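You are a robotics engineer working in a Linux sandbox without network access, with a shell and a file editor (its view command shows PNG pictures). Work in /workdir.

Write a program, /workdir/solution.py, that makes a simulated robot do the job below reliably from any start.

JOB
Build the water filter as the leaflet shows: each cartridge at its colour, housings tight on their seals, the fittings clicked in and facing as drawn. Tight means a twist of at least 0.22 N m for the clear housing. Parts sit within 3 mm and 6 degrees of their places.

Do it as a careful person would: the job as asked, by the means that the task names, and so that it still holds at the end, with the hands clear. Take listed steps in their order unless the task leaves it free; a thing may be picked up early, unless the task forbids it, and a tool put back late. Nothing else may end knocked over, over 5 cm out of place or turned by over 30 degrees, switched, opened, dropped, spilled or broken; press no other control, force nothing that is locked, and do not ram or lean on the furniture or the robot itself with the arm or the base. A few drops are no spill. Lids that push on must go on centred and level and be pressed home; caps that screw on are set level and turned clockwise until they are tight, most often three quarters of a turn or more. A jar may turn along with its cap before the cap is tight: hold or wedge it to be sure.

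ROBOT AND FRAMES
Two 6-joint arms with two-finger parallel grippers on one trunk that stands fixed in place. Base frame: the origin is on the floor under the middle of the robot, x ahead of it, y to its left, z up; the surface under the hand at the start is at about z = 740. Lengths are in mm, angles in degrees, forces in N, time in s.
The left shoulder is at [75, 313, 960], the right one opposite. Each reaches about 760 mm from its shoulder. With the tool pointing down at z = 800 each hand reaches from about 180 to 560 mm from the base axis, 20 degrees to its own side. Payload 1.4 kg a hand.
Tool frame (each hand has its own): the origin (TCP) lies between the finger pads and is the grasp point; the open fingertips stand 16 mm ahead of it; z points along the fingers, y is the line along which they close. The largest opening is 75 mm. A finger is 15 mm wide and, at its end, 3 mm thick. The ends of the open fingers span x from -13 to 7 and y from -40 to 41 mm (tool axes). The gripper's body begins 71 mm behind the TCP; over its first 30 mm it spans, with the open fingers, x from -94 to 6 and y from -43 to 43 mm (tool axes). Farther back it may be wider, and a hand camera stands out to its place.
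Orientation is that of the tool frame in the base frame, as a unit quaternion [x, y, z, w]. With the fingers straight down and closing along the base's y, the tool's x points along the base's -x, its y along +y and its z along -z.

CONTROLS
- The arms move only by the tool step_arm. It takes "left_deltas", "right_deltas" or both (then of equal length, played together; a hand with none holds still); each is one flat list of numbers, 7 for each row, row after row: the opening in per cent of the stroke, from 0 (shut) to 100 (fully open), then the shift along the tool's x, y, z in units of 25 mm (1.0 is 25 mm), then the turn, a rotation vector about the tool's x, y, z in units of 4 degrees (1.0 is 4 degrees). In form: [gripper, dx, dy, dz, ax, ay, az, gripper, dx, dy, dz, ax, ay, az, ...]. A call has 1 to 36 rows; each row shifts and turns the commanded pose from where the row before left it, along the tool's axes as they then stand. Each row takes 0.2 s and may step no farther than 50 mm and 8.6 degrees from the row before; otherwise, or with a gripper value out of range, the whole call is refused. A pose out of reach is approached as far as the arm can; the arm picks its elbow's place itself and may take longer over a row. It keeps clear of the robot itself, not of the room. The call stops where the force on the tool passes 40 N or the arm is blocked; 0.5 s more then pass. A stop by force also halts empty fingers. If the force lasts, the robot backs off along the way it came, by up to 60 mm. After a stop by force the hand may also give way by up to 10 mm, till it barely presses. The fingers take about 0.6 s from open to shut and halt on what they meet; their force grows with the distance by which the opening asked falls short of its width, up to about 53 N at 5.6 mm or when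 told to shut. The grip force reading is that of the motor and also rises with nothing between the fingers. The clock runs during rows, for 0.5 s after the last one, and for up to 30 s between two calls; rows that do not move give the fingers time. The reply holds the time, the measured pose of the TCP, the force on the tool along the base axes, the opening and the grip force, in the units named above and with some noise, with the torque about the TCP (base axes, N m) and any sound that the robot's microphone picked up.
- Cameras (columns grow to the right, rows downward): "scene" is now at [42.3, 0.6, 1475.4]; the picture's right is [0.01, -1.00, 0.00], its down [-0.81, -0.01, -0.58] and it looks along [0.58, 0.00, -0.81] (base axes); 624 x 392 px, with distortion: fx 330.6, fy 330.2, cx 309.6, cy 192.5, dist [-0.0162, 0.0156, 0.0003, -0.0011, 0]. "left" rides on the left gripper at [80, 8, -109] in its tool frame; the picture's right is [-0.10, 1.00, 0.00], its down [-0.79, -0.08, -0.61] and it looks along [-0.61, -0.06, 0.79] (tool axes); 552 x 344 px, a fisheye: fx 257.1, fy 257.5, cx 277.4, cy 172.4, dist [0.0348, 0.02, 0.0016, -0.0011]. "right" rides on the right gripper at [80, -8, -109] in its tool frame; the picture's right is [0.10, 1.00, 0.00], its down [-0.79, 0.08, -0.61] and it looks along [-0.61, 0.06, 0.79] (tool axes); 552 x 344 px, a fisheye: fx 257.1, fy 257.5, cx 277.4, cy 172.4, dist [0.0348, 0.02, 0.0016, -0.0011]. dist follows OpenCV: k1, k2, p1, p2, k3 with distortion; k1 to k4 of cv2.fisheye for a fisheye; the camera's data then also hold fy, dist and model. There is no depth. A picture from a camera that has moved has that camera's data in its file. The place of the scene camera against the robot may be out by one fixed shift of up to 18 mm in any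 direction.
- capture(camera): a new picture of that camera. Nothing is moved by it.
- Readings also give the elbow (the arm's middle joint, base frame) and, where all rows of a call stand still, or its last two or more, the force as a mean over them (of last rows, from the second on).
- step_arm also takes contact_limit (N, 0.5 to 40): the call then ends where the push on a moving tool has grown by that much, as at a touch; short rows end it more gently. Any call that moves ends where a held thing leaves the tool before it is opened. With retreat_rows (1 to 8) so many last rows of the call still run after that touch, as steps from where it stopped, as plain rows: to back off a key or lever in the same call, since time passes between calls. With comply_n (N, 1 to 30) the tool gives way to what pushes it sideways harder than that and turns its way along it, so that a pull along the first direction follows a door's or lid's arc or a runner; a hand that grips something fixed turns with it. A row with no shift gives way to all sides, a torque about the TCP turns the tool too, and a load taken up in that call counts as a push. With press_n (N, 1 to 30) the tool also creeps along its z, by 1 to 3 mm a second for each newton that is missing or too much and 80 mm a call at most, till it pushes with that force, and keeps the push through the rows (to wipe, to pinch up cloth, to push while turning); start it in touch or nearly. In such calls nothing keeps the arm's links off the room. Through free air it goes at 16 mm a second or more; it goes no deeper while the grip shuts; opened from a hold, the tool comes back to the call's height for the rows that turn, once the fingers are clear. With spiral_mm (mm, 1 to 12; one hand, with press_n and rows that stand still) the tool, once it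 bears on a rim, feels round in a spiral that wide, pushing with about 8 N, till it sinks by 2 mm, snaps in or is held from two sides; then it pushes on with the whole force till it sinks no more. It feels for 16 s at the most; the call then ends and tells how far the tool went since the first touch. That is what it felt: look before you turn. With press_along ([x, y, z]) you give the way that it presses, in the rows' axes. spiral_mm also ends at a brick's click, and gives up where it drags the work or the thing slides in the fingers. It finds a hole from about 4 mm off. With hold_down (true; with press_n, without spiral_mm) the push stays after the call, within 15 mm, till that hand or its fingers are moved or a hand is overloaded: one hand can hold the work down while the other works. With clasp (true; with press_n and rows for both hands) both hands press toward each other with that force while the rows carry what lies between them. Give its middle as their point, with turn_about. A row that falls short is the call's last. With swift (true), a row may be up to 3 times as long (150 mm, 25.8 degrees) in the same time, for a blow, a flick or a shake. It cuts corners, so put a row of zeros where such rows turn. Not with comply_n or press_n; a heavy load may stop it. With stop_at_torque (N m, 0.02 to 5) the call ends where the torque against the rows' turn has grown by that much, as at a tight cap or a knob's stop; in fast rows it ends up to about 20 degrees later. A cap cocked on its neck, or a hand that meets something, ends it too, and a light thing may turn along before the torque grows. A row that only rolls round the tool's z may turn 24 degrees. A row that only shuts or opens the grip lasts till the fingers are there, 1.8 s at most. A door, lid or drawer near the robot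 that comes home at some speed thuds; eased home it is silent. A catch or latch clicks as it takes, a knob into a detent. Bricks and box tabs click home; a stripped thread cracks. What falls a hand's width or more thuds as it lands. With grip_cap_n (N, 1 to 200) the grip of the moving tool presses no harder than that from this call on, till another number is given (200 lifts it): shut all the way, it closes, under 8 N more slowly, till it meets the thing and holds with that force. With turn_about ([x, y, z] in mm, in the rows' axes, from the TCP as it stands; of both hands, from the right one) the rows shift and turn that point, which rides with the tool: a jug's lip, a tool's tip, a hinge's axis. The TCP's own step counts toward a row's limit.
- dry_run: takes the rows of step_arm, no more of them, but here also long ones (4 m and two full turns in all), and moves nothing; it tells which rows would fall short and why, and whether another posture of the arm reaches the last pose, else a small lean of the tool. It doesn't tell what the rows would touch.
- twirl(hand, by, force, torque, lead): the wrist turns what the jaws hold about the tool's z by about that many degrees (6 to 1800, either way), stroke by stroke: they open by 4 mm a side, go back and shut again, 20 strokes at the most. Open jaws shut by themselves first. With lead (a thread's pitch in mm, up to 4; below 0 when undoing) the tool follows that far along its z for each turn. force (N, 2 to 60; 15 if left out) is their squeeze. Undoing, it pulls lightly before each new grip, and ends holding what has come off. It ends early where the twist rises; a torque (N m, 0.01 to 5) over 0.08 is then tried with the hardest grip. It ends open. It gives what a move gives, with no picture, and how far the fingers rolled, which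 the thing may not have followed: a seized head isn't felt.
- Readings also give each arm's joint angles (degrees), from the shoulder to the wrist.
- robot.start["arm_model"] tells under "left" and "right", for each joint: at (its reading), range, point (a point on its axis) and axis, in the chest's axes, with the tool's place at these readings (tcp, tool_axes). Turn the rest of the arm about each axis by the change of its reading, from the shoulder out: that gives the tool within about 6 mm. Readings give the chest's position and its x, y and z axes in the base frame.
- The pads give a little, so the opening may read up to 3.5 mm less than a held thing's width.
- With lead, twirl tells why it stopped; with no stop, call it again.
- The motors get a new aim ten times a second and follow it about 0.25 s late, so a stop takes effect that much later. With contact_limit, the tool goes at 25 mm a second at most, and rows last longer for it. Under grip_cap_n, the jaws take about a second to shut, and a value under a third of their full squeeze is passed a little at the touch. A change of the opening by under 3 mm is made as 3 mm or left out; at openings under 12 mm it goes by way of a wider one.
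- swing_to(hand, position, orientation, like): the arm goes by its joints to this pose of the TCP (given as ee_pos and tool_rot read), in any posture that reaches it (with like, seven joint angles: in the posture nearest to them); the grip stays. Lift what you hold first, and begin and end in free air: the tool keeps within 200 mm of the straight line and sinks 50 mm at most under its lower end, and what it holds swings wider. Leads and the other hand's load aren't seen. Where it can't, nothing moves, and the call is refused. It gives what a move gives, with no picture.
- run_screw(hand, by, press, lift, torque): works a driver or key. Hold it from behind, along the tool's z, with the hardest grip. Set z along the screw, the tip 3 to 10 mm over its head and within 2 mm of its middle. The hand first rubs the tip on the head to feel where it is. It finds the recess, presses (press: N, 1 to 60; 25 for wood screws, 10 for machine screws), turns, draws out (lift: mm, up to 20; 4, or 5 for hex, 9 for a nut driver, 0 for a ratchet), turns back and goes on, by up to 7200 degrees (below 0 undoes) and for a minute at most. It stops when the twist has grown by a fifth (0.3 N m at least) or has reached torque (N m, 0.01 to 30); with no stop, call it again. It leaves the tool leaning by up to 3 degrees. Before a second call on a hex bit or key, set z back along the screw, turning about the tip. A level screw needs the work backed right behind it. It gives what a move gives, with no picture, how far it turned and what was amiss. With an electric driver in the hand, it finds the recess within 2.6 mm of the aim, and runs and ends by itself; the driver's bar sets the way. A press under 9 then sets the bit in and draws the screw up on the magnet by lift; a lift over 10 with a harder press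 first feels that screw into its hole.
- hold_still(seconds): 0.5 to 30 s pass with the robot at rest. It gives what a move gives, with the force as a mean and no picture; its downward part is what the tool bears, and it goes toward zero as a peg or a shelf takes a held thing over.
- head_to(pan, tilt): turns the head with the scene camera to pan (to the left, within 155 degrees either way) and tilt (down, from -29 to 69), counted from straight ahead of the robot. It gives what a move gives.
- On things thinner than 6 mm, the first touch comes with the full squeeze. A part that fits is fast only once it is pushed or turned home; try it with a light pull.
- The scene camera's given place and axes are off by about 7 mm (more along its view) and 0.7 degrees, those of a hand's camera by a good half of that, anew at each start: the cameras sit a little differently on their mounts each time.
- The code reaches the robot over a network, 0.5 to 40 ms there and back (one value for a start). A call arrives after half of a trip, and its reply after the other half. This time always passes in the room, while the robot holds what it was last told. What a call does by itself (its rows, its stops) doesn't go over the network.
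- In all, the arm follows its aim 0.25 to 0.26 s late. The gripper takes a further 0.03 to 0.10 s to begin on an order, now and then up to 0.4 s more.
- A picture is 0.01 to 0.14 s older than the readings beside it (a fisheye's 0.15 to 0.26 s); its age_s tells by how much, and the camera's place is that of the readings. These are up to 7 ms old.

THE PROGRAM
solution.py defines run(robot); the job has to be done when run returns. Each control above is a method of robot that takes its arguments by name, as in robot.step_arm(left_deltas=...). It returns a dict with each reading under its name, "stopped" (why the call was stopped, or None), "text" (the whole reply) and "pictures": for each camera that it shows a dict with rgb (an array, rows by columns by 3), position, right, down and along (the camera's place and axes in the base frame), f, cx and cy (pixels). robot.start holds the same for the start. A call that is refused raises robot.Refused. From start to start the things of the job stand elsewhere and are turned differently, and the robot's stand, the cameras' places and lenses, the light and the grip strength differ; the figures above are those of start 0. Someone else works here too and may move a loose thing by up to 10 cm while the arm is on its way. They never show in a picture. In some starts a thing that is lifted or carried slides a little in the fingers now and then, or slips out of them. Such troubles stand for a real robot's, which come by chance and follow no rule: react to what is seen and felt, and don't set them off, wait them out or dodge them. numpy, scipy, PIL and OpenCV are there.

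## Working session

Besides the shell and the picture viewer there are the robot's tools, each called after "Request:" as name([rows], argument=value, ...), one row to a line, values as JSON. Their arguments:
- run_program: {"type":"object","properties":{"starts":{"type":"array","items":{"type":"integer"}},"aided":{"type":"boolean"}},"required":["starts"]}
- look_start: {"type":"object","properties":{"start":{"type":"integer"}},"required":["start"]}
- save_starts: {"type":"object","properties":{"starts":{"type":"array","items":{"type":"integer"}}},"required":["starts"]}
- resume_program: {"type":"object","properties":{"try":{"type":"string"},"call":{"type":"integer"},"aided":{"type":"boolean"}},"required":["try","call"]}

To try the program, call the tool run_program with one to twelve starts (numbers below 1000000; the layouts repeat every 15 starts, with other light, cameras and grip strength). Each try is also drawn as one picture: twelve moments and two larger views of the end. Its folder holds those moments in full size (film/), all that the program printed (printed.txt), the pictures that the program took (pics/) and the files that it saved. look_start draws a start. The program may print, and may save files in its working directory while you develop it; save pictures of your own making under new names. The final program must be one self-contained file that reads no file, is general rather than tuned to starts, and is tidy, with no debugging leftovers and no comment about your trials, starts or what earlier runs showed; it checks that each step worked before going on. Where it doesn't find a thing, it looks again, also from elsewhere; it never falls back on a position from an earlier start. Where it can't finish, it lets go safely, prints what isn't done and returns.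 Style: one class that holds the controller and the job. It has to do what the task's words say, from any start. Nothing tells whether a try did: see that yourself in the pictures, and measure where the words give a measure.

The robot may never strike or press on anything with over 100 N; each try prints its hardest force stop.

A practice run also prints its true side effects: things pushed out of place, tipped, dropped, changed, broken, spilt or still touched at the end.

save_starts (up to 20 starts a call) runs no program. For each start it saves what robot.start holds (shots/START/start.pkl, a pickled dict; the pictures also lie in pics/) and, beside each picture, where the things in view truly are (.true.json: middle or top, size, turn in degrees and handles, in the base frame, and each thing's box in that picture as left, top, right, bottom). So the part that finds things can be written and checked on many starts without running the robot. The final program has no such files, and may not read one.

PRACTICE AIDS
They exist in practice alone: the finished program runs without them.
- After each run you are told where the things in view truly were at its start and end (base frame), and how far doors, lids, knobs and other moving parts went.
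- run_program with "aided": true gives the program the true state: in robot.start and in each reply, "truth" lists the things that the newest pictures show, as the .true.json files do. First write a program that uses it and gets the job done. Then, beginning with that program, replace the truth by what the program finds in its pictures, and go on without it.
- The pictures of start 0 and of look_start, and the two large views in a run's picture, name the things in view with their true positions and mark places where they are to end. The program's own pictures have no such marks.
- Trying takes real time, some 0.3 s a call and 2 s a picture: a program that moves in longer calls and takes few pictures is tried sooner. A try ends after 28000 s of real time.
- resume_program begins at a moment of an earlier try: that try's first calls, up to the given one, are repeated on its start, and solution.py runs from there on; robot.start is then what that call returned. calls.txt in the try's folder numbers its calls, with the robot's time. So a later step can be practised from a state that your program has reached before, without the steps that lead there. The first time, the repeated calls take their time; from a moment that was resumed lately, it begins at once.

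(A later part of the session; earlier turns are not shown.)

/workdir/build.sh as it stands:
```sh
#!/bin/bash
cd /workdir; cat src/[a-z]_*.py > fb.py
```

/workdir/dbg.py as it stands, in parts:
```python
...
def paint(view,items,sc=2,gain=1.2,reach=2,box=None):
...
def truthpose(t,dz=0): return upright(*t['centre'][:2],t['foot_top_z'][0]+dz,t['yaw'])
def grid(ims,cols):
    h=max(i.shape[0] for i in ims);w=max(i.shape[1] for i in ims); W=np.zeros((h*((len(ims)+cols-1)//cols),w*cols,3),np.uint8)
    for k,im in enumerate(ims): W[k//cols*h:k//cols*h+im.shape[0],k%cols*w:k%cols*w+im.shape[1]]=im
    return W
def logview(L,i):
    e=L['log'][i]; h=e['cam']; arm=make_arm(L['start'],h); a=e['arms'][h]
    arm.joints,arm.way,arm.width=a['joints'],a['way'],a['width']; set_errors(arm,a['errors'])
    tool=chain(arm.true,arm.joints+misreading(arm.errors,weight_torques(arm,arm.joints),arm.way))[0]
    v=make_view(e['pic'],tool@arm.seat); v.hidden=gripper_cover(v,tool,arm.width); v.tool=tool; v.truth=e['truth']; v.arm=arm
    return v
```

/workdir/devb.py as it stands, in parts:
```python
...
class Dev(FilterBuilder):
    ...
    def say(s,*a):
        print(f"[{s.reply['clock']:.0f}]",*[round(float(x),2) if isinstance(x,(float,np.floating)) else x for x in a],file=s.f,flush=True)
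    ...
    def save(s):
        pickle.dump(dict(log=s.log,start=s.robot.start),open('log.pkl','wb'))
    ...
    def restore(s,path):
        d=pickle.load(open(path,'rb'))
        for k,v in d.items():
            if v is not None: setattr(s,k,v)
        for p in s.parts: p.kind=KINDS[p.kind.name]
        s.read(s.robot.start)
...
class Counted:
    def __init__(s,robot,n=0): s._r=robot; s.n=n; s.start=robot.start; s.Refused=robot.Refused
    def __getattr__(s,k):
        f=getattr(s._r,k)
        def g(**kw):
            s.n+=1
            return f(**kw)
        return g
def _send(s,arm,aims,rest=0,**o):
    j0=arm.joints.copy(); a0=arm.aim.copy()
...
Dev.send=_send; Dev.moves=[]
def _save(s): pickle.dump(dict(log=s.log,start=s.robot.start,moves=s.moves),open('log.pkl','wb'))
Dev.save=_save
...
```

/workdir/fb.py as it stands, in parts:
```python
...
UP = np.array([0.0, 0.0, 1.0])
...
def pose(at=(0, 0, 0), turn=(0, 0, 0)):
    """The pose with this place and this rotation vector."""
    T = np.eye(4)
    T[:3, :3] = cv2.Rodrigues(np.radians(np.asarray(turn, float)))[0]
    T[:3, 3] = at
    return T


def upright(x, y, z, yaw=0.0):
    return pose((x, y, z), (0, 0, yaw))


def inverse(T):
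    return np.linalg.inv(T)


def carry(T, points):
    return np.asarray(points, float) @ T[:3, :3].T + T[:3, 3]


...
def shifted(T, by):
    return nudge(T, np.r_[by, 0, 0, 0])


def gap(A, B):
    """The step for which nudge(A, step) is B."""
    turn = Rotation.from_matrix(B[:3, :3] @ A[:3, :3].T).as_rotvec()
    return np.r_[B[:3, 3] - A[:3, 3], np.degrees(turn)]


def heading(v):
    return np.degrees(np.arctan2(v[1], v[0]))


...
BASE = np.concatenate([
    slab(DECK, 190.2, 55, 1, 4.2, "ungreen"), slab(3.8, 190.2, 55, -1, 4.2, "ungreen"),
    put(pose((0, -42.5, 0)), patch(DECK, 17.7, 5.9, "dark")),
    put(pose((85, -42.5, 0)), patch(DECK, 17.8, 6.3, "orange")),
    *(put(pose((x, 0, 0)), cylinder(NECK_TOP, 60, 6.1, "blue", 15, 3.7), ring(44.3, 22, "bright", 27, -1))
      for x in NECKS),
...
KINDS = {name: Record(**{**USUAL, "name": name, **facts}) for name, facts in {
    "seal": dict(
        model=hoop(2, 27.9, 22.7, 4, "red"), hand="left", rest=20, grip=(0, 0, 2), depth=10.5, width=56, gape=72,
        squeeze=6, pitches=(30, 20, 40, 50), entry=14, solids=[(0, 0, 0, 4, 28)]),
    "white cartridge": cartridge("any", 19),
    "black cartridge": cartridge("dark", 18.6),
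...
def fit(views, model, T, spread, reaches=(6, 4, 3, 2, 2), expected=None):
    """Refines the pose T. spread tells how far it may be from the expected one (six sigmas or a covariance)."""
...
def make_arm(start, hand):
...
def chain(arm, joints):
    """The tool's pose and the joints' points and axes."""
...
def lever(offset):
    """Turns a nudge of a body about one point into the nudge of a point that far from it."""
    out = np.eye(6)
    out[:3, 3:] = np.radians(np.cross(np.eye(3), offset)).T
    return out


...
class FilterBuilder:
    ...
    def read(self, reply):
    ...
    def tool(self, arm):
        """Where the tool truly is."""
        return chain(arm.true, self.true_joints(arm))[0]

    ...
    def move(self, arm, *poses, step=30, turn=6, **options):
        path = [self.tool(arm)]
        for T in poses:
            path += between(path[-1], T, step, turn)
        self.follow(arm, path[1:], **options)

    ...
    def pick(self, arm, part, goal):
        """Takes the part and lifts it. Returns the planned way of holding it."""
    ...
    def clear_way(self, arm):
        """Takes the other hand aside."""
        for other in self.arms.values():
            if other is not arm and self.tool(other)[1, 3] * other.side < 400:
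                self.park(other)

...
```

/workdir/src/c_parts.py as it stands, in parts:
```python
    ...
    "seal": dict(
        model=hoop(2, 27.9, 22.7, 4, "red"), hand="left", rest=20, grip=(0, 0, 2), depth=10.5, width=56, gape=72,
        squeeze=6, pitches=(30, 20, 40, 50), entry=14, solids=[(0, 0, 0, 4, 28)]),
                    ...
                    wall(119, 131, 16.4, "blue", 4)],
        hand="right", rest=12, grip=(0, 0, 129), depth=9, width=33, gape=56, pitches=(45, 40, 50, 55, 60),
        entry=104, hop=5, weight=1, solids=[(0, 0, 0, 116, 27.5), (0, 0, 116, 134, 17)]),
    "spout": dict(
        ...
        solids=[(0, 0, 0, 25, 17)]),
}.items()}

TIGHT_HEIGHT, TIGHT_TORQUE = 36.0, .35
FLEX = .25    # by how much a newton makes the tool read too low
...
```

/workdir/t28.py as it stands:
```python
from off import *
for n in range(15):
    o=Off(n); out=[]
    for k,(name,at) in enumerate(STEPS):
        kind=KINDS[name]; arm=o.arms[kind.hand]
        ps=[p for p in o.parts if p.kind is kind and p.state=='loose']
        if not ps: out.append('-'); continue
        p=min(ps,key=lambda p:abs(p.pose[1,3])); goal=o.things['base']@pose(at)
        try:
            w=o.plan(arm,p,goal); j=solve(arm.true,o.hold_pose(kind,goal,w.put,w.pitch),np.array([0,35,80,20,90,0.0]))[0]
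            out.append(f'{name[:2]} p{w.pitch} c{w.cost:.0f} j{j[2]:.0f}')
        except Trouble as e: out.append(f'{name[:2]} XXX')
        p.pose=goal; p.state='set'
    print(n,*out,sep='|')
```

View /workdir/tmp/m.png

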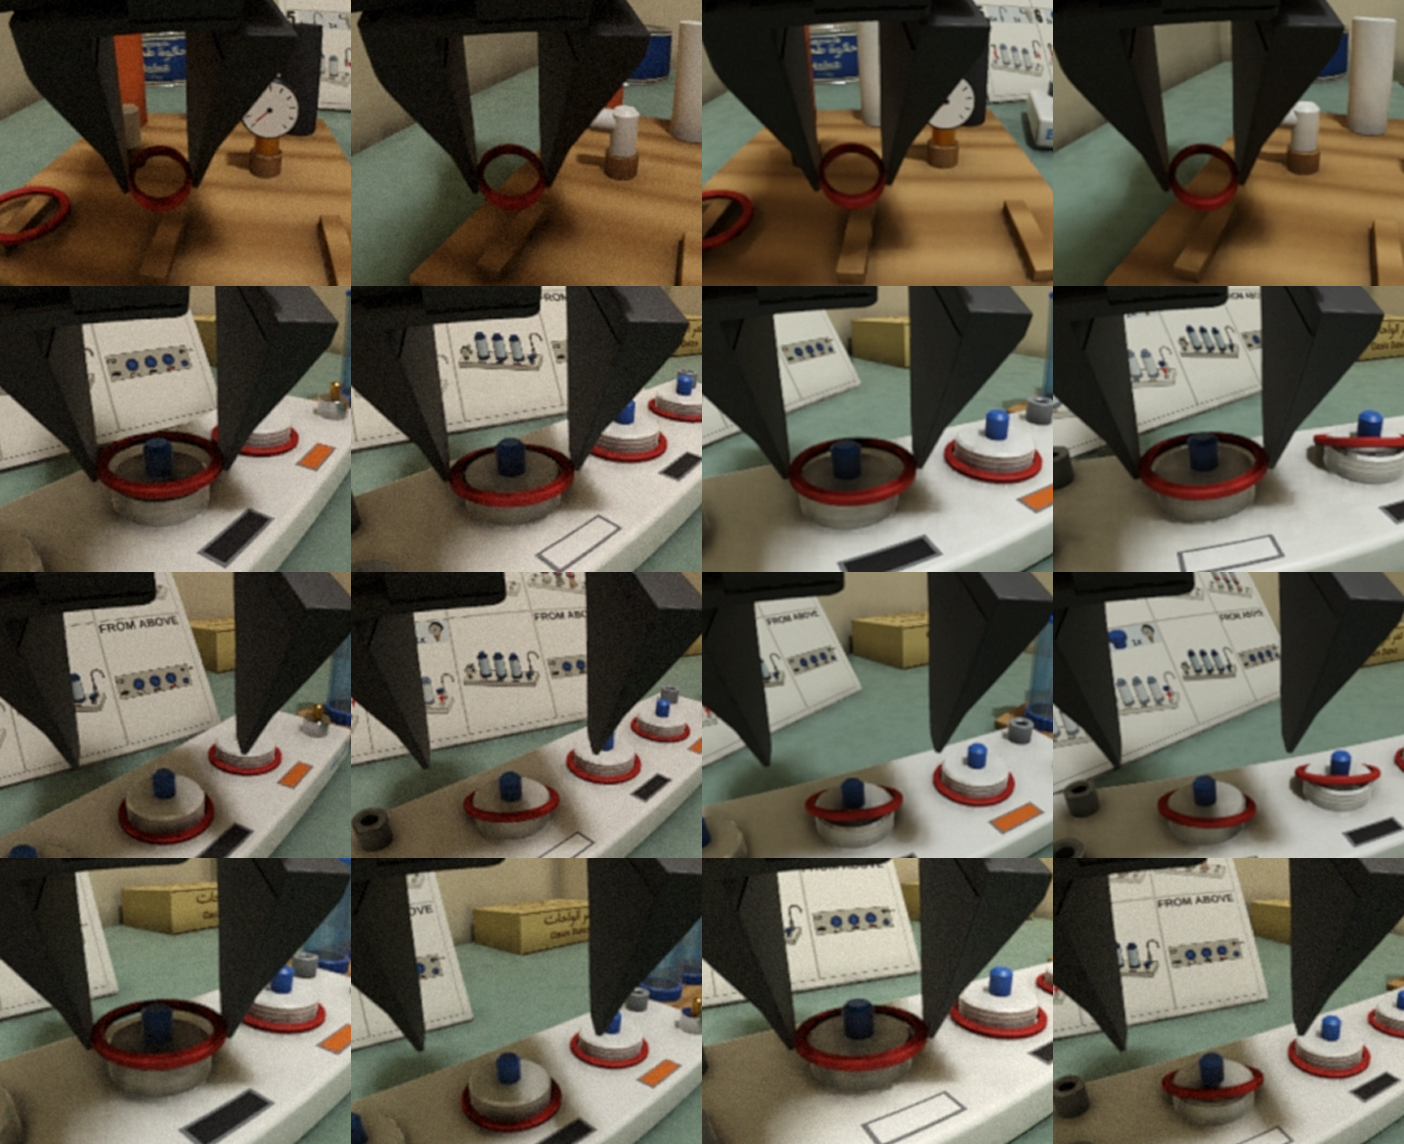

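```bash
cd /workdir; cat > t34.py <<'E'
from dbg import *
ims=[]
K=KINDS['seal']
for run in ('038_start0','038_start1','038_start2','038_start3'):
    L=pickle.load(open(f'runs/{run}/log.pkl','rb')); ck=pickle.load(open(f'runs/{run}/ck_s0.pkl','rb'))
    for i,u in ((30,85),(35,0),(40,-85)):
        if i>=len(L['log']): continue
        v=logview(L,i); B=ck['things']['base']
        play = lever(B[:3, 3] - v.camera[:3, 3]) * (2.5, 2.5, 2, .4, .4, .4)
        v.solids=[(*carry(B,(u,0,0))[:2],740+53,740+57,28)]
        B=fit([v],BASE,B,play@play.T+np.diag([2,2,0,0,0,.3]),(8,6,4,3,2,2)).pose; v.solids=[]
        seat=B@pose((u,0,32)); ax=upright(0,0,0,heading(v.tool[:3,2]))
        T0=upright(*(carry(v.tool,(0,0,10.5))-2*UP))
        fs=[fit([v],K.model,shifted(T0,carry(ax,(a,0,z))),(3,1,3,2,5,.01),(4,3,2,2),T0) for a in (-3,0,3) for z in (-4,-2,0,2)]
        f=max(fs,key=lambda f:f.hits)
        tb=truthpose([t for t in v.truth if t['name']=='filter base'][0]); ts=min([t for t in v.truth if t['name']=='red seal'],key=lambda t:np.linalg.norm(np.array(t['centre'])-T0[:3,3]))
        rel=lambda P,S:(ax[:3,:3].T@(P-S[:3,3])).round(1)
        print(run,i,'share %.2f'%f.share,'nominal',rel(T0[:3,3],seat),'fit',rel(f.pose[:3,3],seat),'rot',(ax[:3,:3].T@gap(T0,f.pose)[3:]).round(1),'true',rel(np.array(ts['centre'])-2*UP,tb@pose((u,0,32))),ts['tilt'])
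        ims.append(paint(v,[(K.model,f.pose)],3,box=380)[70:310])
cv2.imwrite('tmp/m.png',grid(ims,4))
E
python3 t34.py
```

```text
038_start0 30 share 0.64 nominal [-1.2  0.3 18.1] fit [ 0.2  0.4 17.6] rot [-0.3  0.2  0. ] true [-1.2  0.5 18. ] 0
038_start0 35 share 0.59 nominal [-0.2 -0.7 18.3] fit [ 1.7 -0.7 17.1] rot [-0.3  0.3 -0. ] true [ 0.5 -0.9 17. ] 0
038_start0 40 share 0.53 nominal [-0.9 -0.1 18.4] fit [-0.6 -0.  12.1] rot [0.2 3.  0. ] true [-0.3 -0.2 12. ] 3
038_start1 30 share 0.64 nominal [-1.7 -1.7 16.1] fit [-0.3 -1.6 15.4] rot [-0.8 -0.3  0. ] true [ 0.6 -2.2 16. ] 1
038_start1 35 share 0.74 nominal [-0.9 -0.5 20.4] fit [ 0.4 -0.6 19.2] rot [-0.   0.6 -0. ] true [ 0.  0. 19.] 0
038_start2 30 share 0.68 nominal [ 0.6 -0.9 19. ] fit [ 2.  -0.9 17.3] rot [ 0.4 -1.1  0. ] true [ 1.1 -0.7 18. ] 0
038_start2 35 share 0.64 nominal [ 0.2 -2.5 20. ] fit [ 0.4 -2.  14.9] rot [-0.1  1.   0. ] true [ 1.6 -2.6 14. ] 0
038_start2 40 share 0.65 nominal [-1.2  0.4 17.2] fit [ 0.7  0.4 13.7] rot [-0.2 -0.9  0. ] true [-0.5  0.1 14. ] 0
038_start3 30 share 0.60 nominal [-2.4  0.1 16.5] fit [-0.7  0.2 16.5] rot [-0.   0.5 -0. ] true [-0.9  0.1 16. ] 0
038_start3 35 share 0.65 nominal [-0.9 -0.5 18.6] fit [ 0.3 -0.4 16.1] rot [-0.1 -1.2  0. ] true [-0.8 -0.6 17. ] 0
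038_start3 40 share 0.61 nominal [-2.3 -0.5 16.7] fit [-0.3 -0.4 12.1] rot [-0.   1.1 -0. ] true [-0.1 -0.8 13. ] 2
```

View /workdir/tmp/m.png

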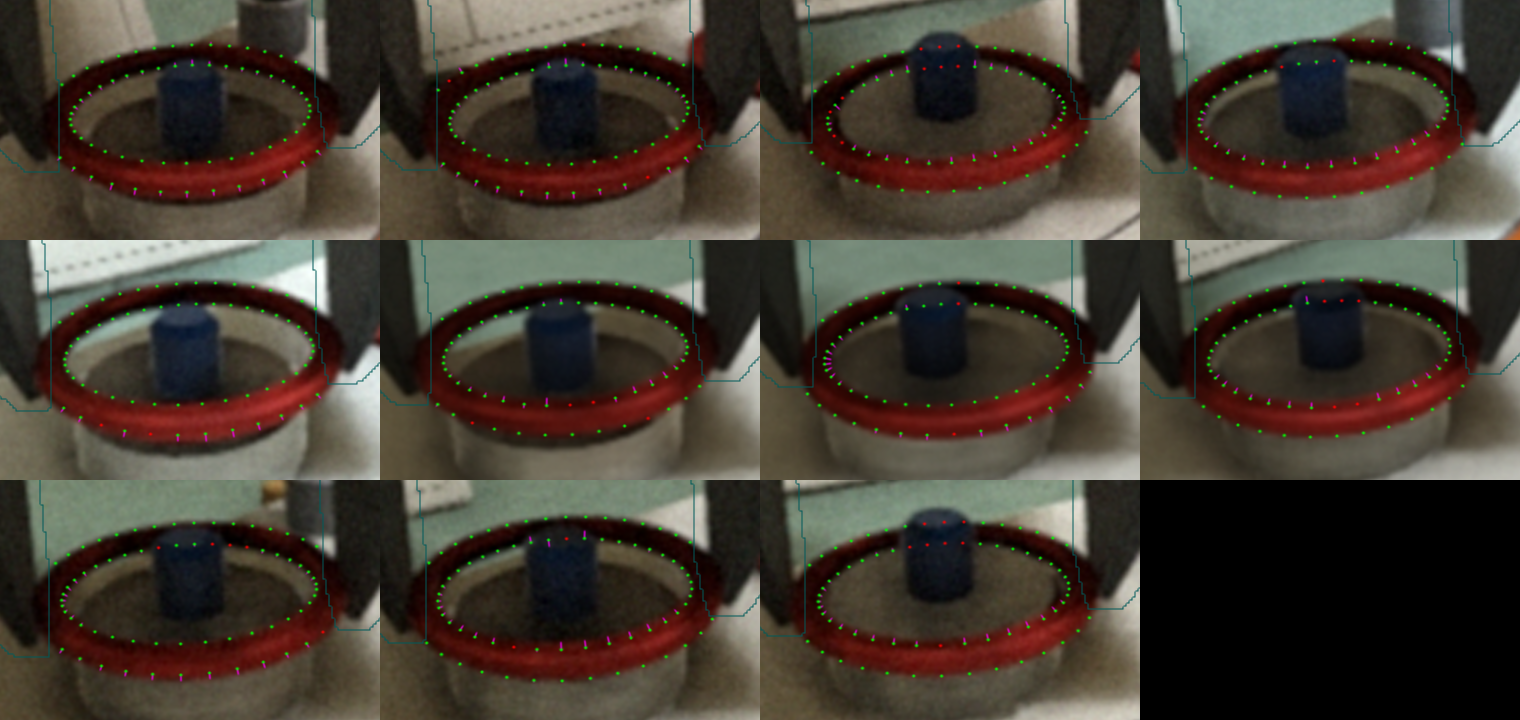

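```bash
cd /workdir; cat > t35.py <<'E'
import sys
from dbg import *
for run in sys.argv[1:]:
    L=pickle.load(open(f'runs/{run}/log.pkl','rb')); M=L['moves']
    arms={h:make_arm(L['start'],h) for h in('left','right')}
    for m in M[-6:]:
        arm=arms[m['hand']]
        print(m['hand'][0],m['held'],len(m['aims']),m['rest'],chain(arm,m['j0'])[0][:3,3].round(),chain(arm,m['j1'])[0][:3,3].round(),m['F'])
E
python3 t35.py 038_start1 038_start2; tail -8 runs/038_start1/calls.txt;  tail -9 runs/038_start2/calls.txt; python3 - <<'E'
import pickle,numpy as np
st=pickle.load(open('/workdir/shots/0/start.pkl','rb'))
print(st['arm_model']['left']['range'], st['arm_model']['left']['at'])
print(st.keys())
E
ls runs/038_start2/film; nproc; free -g
```

```text
l None 4 0 [348. 425. 824.] [365. 434. 782.] [-0.2, -0.5, 0.6]
l None 3 0 [365. 434. 782.] [370. 437. 772.] [-1.6, -0.7, 0.2]
l None 1 1 [370. 437. 772.] [373. 437. 773.] [-0.4, -0.2, 0.6]
l None 0 2 [373. 437. 773.] [373. 437. 773.] [0.4, -0.1, 0.2]
l seal 1 0 [373. 437. 773.] [373. 437. 773.] [0.5, 0.3, -0.4]
l seal 8 0 [373. 437. 773.] [373. 436. 805.] [-0.1, -0.3, -0.2]
r None 0 2 [ 502. -245.  878.] [ 502. -245.  878.] [-0.1, 0.9, -0.3]
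r housing 1 0 [ 502. -245.  878.] [ 502. -245.  878.] [0.4, 0.5, -1.3]
r housing 8 0 [ 502. -245.  878.] [ 502. -246.  907.] [-0.6, 0.1, -2.1]
r housing 0 1 [ 502. -246.  907.] [ 502. -247.  907.] [-0.2, 0.0, -2.4]
r housing 5 0 [ 501. -246.  906.] [ 504. -247. 1044.] [-0.7, -0.1, -2.3]
r housing 14 0 [ 504. -247. 1044.] [ 504. -247. 1043.] [-0.4, -0.2, 0.1]
154 181.1 s capture
155 182.6 s step_arm
156 183.9 s step_arm
157 184.8 s step_arm
158 188.8 s step_arm
159 189.5 s step_arm
160 193.1 s step_arm
161 193.8 s swing_to
330 373.4 s step_arm
331 374.2 s step_arm
332 376.3 s step_arm
333 377.0 s step_arm
334 377.0 s capture
335 377.8 s swing_to
336 379.4 s step_arm
337 379.8 s step_arm
338 380.5 s swing_to
[[-148.0, 173.0], [-88.0, 118.0], [0.0, 0.0], [2.0, 175.0], [-88.0, 88.0], [2.0, 178.0], [-118.0, 118.0]] [-39.77, 4.98, 0.0, 102.13, 73.11, 90.48, -39.47]
dict_keys(['stopped', 'text', 'clock', 'left_ee_pos', 'left_tool_rot', 'left_wrist_force', 'left_wrist_torque', 'left_width', 'left_finger_force', 'left_joint angles', 'left_elbow', 'right_ee_pos', 'right_tool_rot', 'right_wrist_force', 'right_wrist_torque', 'right_width', 'right_finger_force', 'right_joint angles', 'right_elbow', 'chest position', 'chest axes', 'head pan, tilt', 'pictures', 'arm_model'])
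00_0s.png
01_20s.png
02_43s.png
03_60s.png
04_81s.png
05_106s.png
06_136s.png
07_170s.png
08_212s.png
09_251s.png
10_311s.png
11_380s.png
2
               total        used        free      shared  buff/cache   available
Mem:               3           0           3           0           0           3
Swap:              0           0           0
```

```bash
cd /workdir; python3 - <<'E'
s=open('devb.py').read()
s=s.replace('''            s.n+=1
            return f(**kw)
''','''            s.n+=1; t=time.time(); c0=s.clock
            r=f(**kw); s.clock=r.get('clock',c0)
            e=s.times.setdefault(k,[0,0,0]); e[0]+=1; e[1]+=time.time()-t; e[2]+=s.clock-c0
            return r
''').replace("s.Refused=robot.Refused\n","s.Refused=robot.Refused; s.times={}; s.clock=robot.start['clock']\n")
s=s.replace("def _save(s): pickle","def _save(s): s.say('TIMES',{k:np.round(v).tolist() for k,v in s.robot.times.items()},'wall',time.time()-s.t0,'cpu',time.process_time()); pickle")
s+='''
def _inhand(s,arm,name):
    name={'orange cartridge':'mineral','black cartridge':'carbon','white cartridge':'sediment'}.get(name,name)
    T=s.tool(arm); c=[t for t in (s.reply.get('truth') or []) if name in t['name'] and 'board' not in t['name']]
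    if not c: return None
    t=min(c,key=lambda t:np.linalg.norm(t['centre']-T[:3,3])); return carry(inverse(T),t['centre']).round(1),t['tilt']
Dev.inhand=_inhand
'''
open('devb.py','w').write(s)
E
cat > solution.py <<'E'
import sys; sys.path.insert(0,'/workdir')
from devb import *
def run(robot):
    d=Dev(robot); d.restore('/workdir/runs/038_start2/ck_s6.pkl'); d.robot.n=312
    try:
        arm=d.arms['right']; kind=KINDS['housing']; d.clear_way(arm)
        part=min((p for p in d.parts if p.kind is kind and p.state == "loose"), key=lambda p: abs(p.pose[1, 3]))
        way=d.pick(arm,part,d.things['base']@pose(STEPS[6][1]))
        T=d.tool(arm); d.say(d.inhand(arm,'housing'))
        for k in range(4):
            for z in (30,60,90,120,140,90,40,0):
                d.move(arm,shifted(T,z*UP)); d.say(z,d.inhand(arm,'housing'),arm.width,d.heard)
    except Exception: d.say('FAILED',traceback.format_exc()[-200:],d.heard,d.reply['text'][-300:])
    finally: d.save()
E
(for i in $(seq 1 12); do sleep 15; top -b -n1 | head -12 | tail -7; done > tmp/top.txt 2>&1 &)
```

```text
(no output)
```

Request:
resume_program(try="038_start2", call=312, aided=true)

```text
start 2: the program ran to its end; ended at 405 s after 53 calls; force stops 0; side effects: wf housing0 is still touched; picture: runs/039_start2/film.png
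truly, at the start (base frame, mm): filter base middle [511.0, 18.0, 770.0], turned -106.0 degrees; red seal middle [373.0, 439.0, 762.0], turned -90.0 degrees; sediment cartridge middle [557.0, 355.0, 802.0], turned -90.0 degrees; red seal middle [373.0, 355.0, 762.0], turned -90.0 degrees; carbon cartridge middle [557.0, 271.0, 802.0], turned -90.0 degrees; red seal middle [373.0, 271.0, 762.0], turned -90.0 degrees; mineral cartridge middle [557.0, 439.0, 802.0], turned -90.0 degrees; clear housing middle [510.0, -244.0, 819.0], turned -90.0 degrees; clear housing middle [510.0, -328.0, 819.0], turned -90.0 degrees; clear housing middle [511.0, -412.0, 819.0], turned -90.0 degrees; inlet elbow middle [465.0, 413.0, 776.0], turned -90.0 degrees; pressure gauge middle [465.0, 305.0, 787.0], turned -90.0 degrees; swan-neck spout middle [390.0, -298.0, 827.0], turned -90.0 degrees; tap wheel middle [391.0, -399.0, 764.0], turned -90.0 degrees; housing board middle [450.0, -329.0, 754.0], turned -90.0 degrees; cartridge board middle [465.0, 355.0, 754.0], turned -90.0 degrees
truly, at the end (base frame, mm): filter base middle [511.0, 18.0, 770.0], turned -106.0 degrees; red seal middle [534.0, 99.0, 781.0], turned -143.0 degrees; sediment cartridge middle [533.0, 99.0, 836.0], turned -120.0 degrees; red seal middle [512.0, 17.0, 782.0], turned -136.0 degrees; carbon cartridge middle [511.0, 18.0, 836.0], turned -115.0 degrees; red seal middle [488.0, -64.0, 774.0], turned -125.0 degrees; mineral cartridge middle [488.0, -64.0, 836.0], turned -148.0 degrees; clear housing middle [506.0, -246.0, 846.0], turned -90.0 degrees; clear housing middle [510.0, -328.0, 819.0], turned -90.0 degrees; clear housing middle [511.0, -412.0, 819.0], turned -90.0 degrees; inlet elbow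 middle [465.0, 413.0, 776.0], turned -90.0 degrees; pressure gauge middle [465.0, 305.0, 787.0], turned -90.0 degrees; swan-neck spout middle [390.0, -298.0, 827.0], turned -90.0 degrees; tap wheel middle [391.0, -399.0, 764.0], turned -90.0 degrees; housing board middle [450.0, -329.0, 754.0], turned -90.0 degrees; cartridge board middle [465.0, 355.0, 754.0], turned -90.0 degrees
```

```bash
cd /workdir; cat runs/039_start2/out.txt | cut -c1-250; head -16 tmp/top.txt | cut -c1-100
```

```text
[362] landmark right 0.97 23 [-2.4  -2.47 -0.17 -0.21  0.17  0.12]
[362] locate housing 0.58 [-1.61 -1.78 -1.36 -0.25  0.12  0.  ]
[362] plan housing namespace(cost=5.6, pitch=60, pick=np.float64(-7.596038474574847), put=np.float64(41.41181279828987))
[368] landmark right 0.0 0 [0. 0. 0. 0. 0. 0.]
[368] locate housing 0.53 [-0.78 -0.17  2.69 -0.23  0.28  0.  ]
[373] gripped 0.39 [ 1.3   0.42  0.54 -0.1  -0.47  0.17] 32.3 51.8
[376] in hand 0.58 80 [ 4.84  0.99  0.57  0.39 -1.98 -0.  ] 32.3
[376] (array([ 58.3, -12.7,  38.8]), 1)
[377] 30 (array([ 57.9, -11.8,  38.9]), 1) 32.3 
[378] 60 (array([ 58.4, -13.4,  39.1]), 1) 32.3 
[379] 90 (array([ 57.9, -12.4,  38.9]), 1) 32.3 
[380] 120 (array([ 58.4, -12.5,  39.2]), 1) 32.3 
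[380] 140 (array([ 58.6, -13.3,  39.1]), 1) 32.3 
[381] 90 (array([ 58.6, -13. ,  39.9]), 1) 32.3 
[382] 40 (array([ 59.1, -11.5,  38.9]), 1) 32.3 
[383] 0 (array([ 59.5, -12.5,  39. ]), 1) 32.3 
[384] 30 (array([ 58.6, -13.2,  39.7]), 1) 32.3 
[385] 60 (array([ 59. , -12.3,  39.4]), 1) 32.3 
[386] 90 (array([ 58.4, -13.4,  39.3]), 1) 32.3 
[387] 120 (array([ 58.6, -13.2,  39.8]), 1) 32.3 
[388] 140 (array([ 58.4, -13.7,  38.9]), 1) 32.3 
[388] 90 (array([ 58.6, -13.9,  39.2]), 1) 32.3 
[389] 40 (array([ 58.9, -13.4,  38.9]), 1) 32.3 
[390] 0 (array([ 59.1, -11.6,  39.7]), 1) 32.3 
[391] 30 (array([ 59. , -12.8,  38.9]), 1) 32.3 
[392] 60 (array([ 58.6, -13.4,  38.8]), 1) 32.3 
[393] 90 (array([ 58.6, -13.2,  39.4]), 1) 32.3 
[394] 120 (array([ 59. , -13. ,  39.1]), 1) 32.3 
[395] 140 (array([ 58.3, -13.2,  39.4]), 1) 32.3 
[396] 90 (array([ 59.5, -12.7,  39.6]), 1) 32.3 
[396] 40 (array([ 58.4, -12.6,  38.7]), 1) 32.3 
[397] 0 (array([ 58.9, -12.3,  39.3]), 1) 32.3 
[398] 30 (array([ 59.4, -13. ,  38.8]), 1) 32.3 
[399] 60 (array([ 58.6, -14.7,  39.8]), 1) 32.3 
[400] 90 (array([ 58.9, -13.1,  39.7]), 1) 32.3 
[401] 120 (array([ 58.4, -12.2,  39. ]), 1) 32.3 
[402] 140 (array([ 59.1, -12.5,  39. ]), 1) 32.3 
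[403] 90 (array([ 58.9, -12.4,  39.2]), 1) 32.3 
[404] 40 (array([ 59.2, -11.7,  39.2]), 1) 32.3 
[405] 0 (array([ 59.5, -11.9,  39.4]), 1) 32.3 
[405] TIMES {'swing_to': [3.0, 5.0, 3.0], 'step_arm': [47.0, 109.0, 50.0], 'capture': [3.0, 6.0, 0.0]} wall 121.51 cpu 2.58

  PID USER      PR  NI    VIRT    RES    SHR S  %CPU  %MEM     TIME+ COMMAND
    1 root      10 -10   65380  13384   9996 S   0.0   0.3   0:43.37 process_a+
    2 root      20   0       0      0      0 S   0.0   0.0   0:00.00 kthreadd
    3 root      20   0       0      0      0 S   0.0   0.0   0:00.00 pool_work+
    4 root       0 -20       0      0      0 I   0.0   0.0   0:00.00 kworker/R+
    5 root       0 -20       0      0      0 I   0.0   0.0   0:00.00 kworker/R+

  PID USER      PR  NI    VIRT    RES    SHR S  %CPU  %MEM     TIME+ COMMAND
    1 root      10 -10   65380  13384   9996 S   0.0   0.3   0:43.39 process_a+
    2 root      20   0       0      0      0 S   0.0   0.0   0:00.00 kthreadd
    3 root      20   0       0      0      0 S   0.0   0.0   0:00.00 pool_work+
    4 root       0 -20       0      0      0 I   0.0   0.0   0:00.00 kworker/R+
    5 root       0 -20       0      0      0 I   0.0   0.0   0:00.00 kworker/R+

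  PID USER      PR  NI    VIRT    RES    SHR S  %CPU  %MEM     TIME+ COMMAND
```

```bash
cd /workdir; python3 - <<'E'
p='src/c_parts.py'; s=open(p).read()
s=s.replace('''        hand="right", rest=12, grip=(0, 0, 129), depth=9, width=33, gape=56, pitches=(45, 40, 50, 55, 60),
''','''        hand="right", rest=12, grip=(0, 0, 84), depth=4, width=52, gape=68, pitches=(40, 45, 35, 50, 55),
''')
s=s.replace("grip=(0, 0, 2), depth=10.5,","grip=(0, 0, 2), depth=9,")
s=s.replace('''TIGHT_HEIGHT, TIGHT_TORQUE''','''KNOB = Record(**{**vars(KINDS["housing"]), "grip": (0, 0, 128), "depth": 9, "width": 33, "gape": 56})

TIGHT_HEIGHT, TIGHT_TORQUE''',1).replace("}.items()}\n\nKNOB","}.items()}\nKNOB")
open(p,'w').write(s)
E
./build.sh; time python3 t28.py; sed -n 1,400p runs/031_start7/calls.txt | awk '$1>=530 && $1<=600' | tr '\n' ';'
```

```text
0|se p30 c0 j65|se p30 c0 j90|se p30 c0 j106|or p40 c1 j75|bl p40 c0 j97|wh p40 c0 j112|ho p55 c10 j80|ho p45 c8 j82|ho p40 c0 j88|sp p35 c3 j74|el p30 c20 j105|wh p40 c16 j108|ga p40 c12 j128
1|se p30 c0 j62|se p30 c0 j85|se p30 c0 j100|or p40 c0 j73|bl p40 c0 j93|wh p40 c0 j106|ho p55 c9 j82|ho p40 c5 j83|ho p40 c1 j99|sp p25 c1 j74|el p30 c20 j97|wh p40 c15 j120|ga p40 c12 j123
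2|se p30 c0 j69|se p30 c0 j81|se p30 c0 j88|or p40 c0 j79|bl p40 c0 j90|wh p40 c0 j95|ho p55 c8 j79|ho p40 c4 j82|ho p40 c0 j103|sp p20 c0 j82|el p30 c20 j74|wh p40 c15 j125|ga p40 c12 j109
3|se p30 c0 j69|se p30 c0 j89|se p30 c0 j101|or p40 c0 j79|bl p40 c0 j96|wh p40 c0 j107|ho p45 c4 j82|ho p40 c5 j95|ho p40 c0 j111|sp p20 c0 j85|el p30 c20 j97|wh p40 c14 j132|ga p40 c12 j124
4|se p40 c3 j71|se p30 c0 j71|se p30 c0 j84|or p45 c2 j72|bl p40 c0 j81|wh p40 c0 j92|ho p55 c12 j76|ho p45 c7 j83|ho p40 c0 j95|sp p25 c1 j72|el p30 c20 j76|wh p40 c14 j118|ga p40 c12 j109
5|se p40 c2 j67|se p30 c0 j72|se p30 c0 j89|or p45 c1 j68|bl p40 c0 j82|wh p40 c0 j97|ho p55 c10 j80|ho p45 c7 j87|ho p40 c0 j95|sp p25 c1 j66|el p30 c20 j86|wh p40 c14 j115|ga p40 c12 j114
6|se p40 c2 j72|se p30 c0 j77|se p30 c0 j94|or p40 c0 j64|bl p40 c0 j86|wh p40 c0 j101|ho p50 c9 j80|ho p40 c6 j83|ho p40 c0 j98|sp p25 c1 j71|el p30 c20 j91|wh p40 c13 j119|ga p40 c12 j118
7|se p40 c2 j71|se p30 c0 j78|se p30 c0 j96|or p45 c1 j72|bl p40 c0 j87|wh p40 c0 j103|ho p50 c9 j81|ho p40 c6 j83|ho p40 c0 j96|sp p25 c1 j66|el p30 c20 j95|wh p40 c17 j116|ga p40 c12 j120
8|se p30 c0 j75|se p30 c0 j93|se p30 c0 j105|or p40 c0 j84|bl p40 c0 j100|wh p40 c0 j111|ho p50 c7 j82|ho p40 c6 j90|ho p40 c0 j107|sp p20 c0 j81|el p30 c20 j99|wh p40 c17 j129|ga p40 c12 j126
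9|se p30 c0 j61|se p30 c0 j86|se p30 c0 j102|or p40 c0 j73|bl p40 c0 j93|wh p40 c0 j108|ho p50 c8 j82|ho p40 c6 j88|ho p40 c0 j103|sp p20 c0 j69|el p30 c20 j99|wh p40 c12 j123|ga p40 c12 j124
10|se p30 c0 j73|se p30 c0 j90|se p30 c0 j101|or p40 c0 j82|bl p40 c0 j97|wh p40 c0 j107|ho p50 c7 j81|ho p40 c6 j88|ho p40 c0 j106|sp p20 c0 j80|el p30 c20 j95|wh p40 c17 j127|ga p40 c12 j123
11|se p40 c2 j72|se p30 c0 j79|se p30 c0 j97|or p40 c1 j63|bl p40 c0 j87|wh p40 c0 j103|ho p50 c7 j81|ho p40 c5 j86|ho p40 c0 j100|sp p25 c1 j71|el p30 c20 j95|wh p40 c16 j119|ga p40 c12 j120
12|se p40 c2 j76|se p30 c0 j81|se p30 c0 j98|or p40 c0 j68|bl p40 c0 j90|wh p40 c0 j104|ho p50 c7 j80|ho p40 c6 j86|ho p40 c0 j101|sp p20 c0 j65|el p30 c20 j96|wh p40 c13 j121|ga p40 c12 j121
13|se p30 c0 j74|se p30 c0 j94|se p30 c0 j107|or p40 c0 j83|bl p40 c0 j101|wh p40 c0 j113|ho p50 c10 j73|ho p45 c8 j86|ho p40 c0 j96|sp p25 c1 j71|el p30 c20 j104|wh p40 c17 j117|ga p40 c12 j129
14|se p40 c2 j78|se p30 c0 j81|se p30 c0 j94|or p40 c0 j70|bl p40 c0 j89|wh p40 c0 j101|ho p55 c12 j78|ho p45 c7 j84|ho p40 c0 j94|sp p25 c1 j70|el p30 c20 j89|wh p40 c16 j116|ga p40 c12 j118
real	1m33.426s
user	1m32.194s
sys	0m0.192s
```

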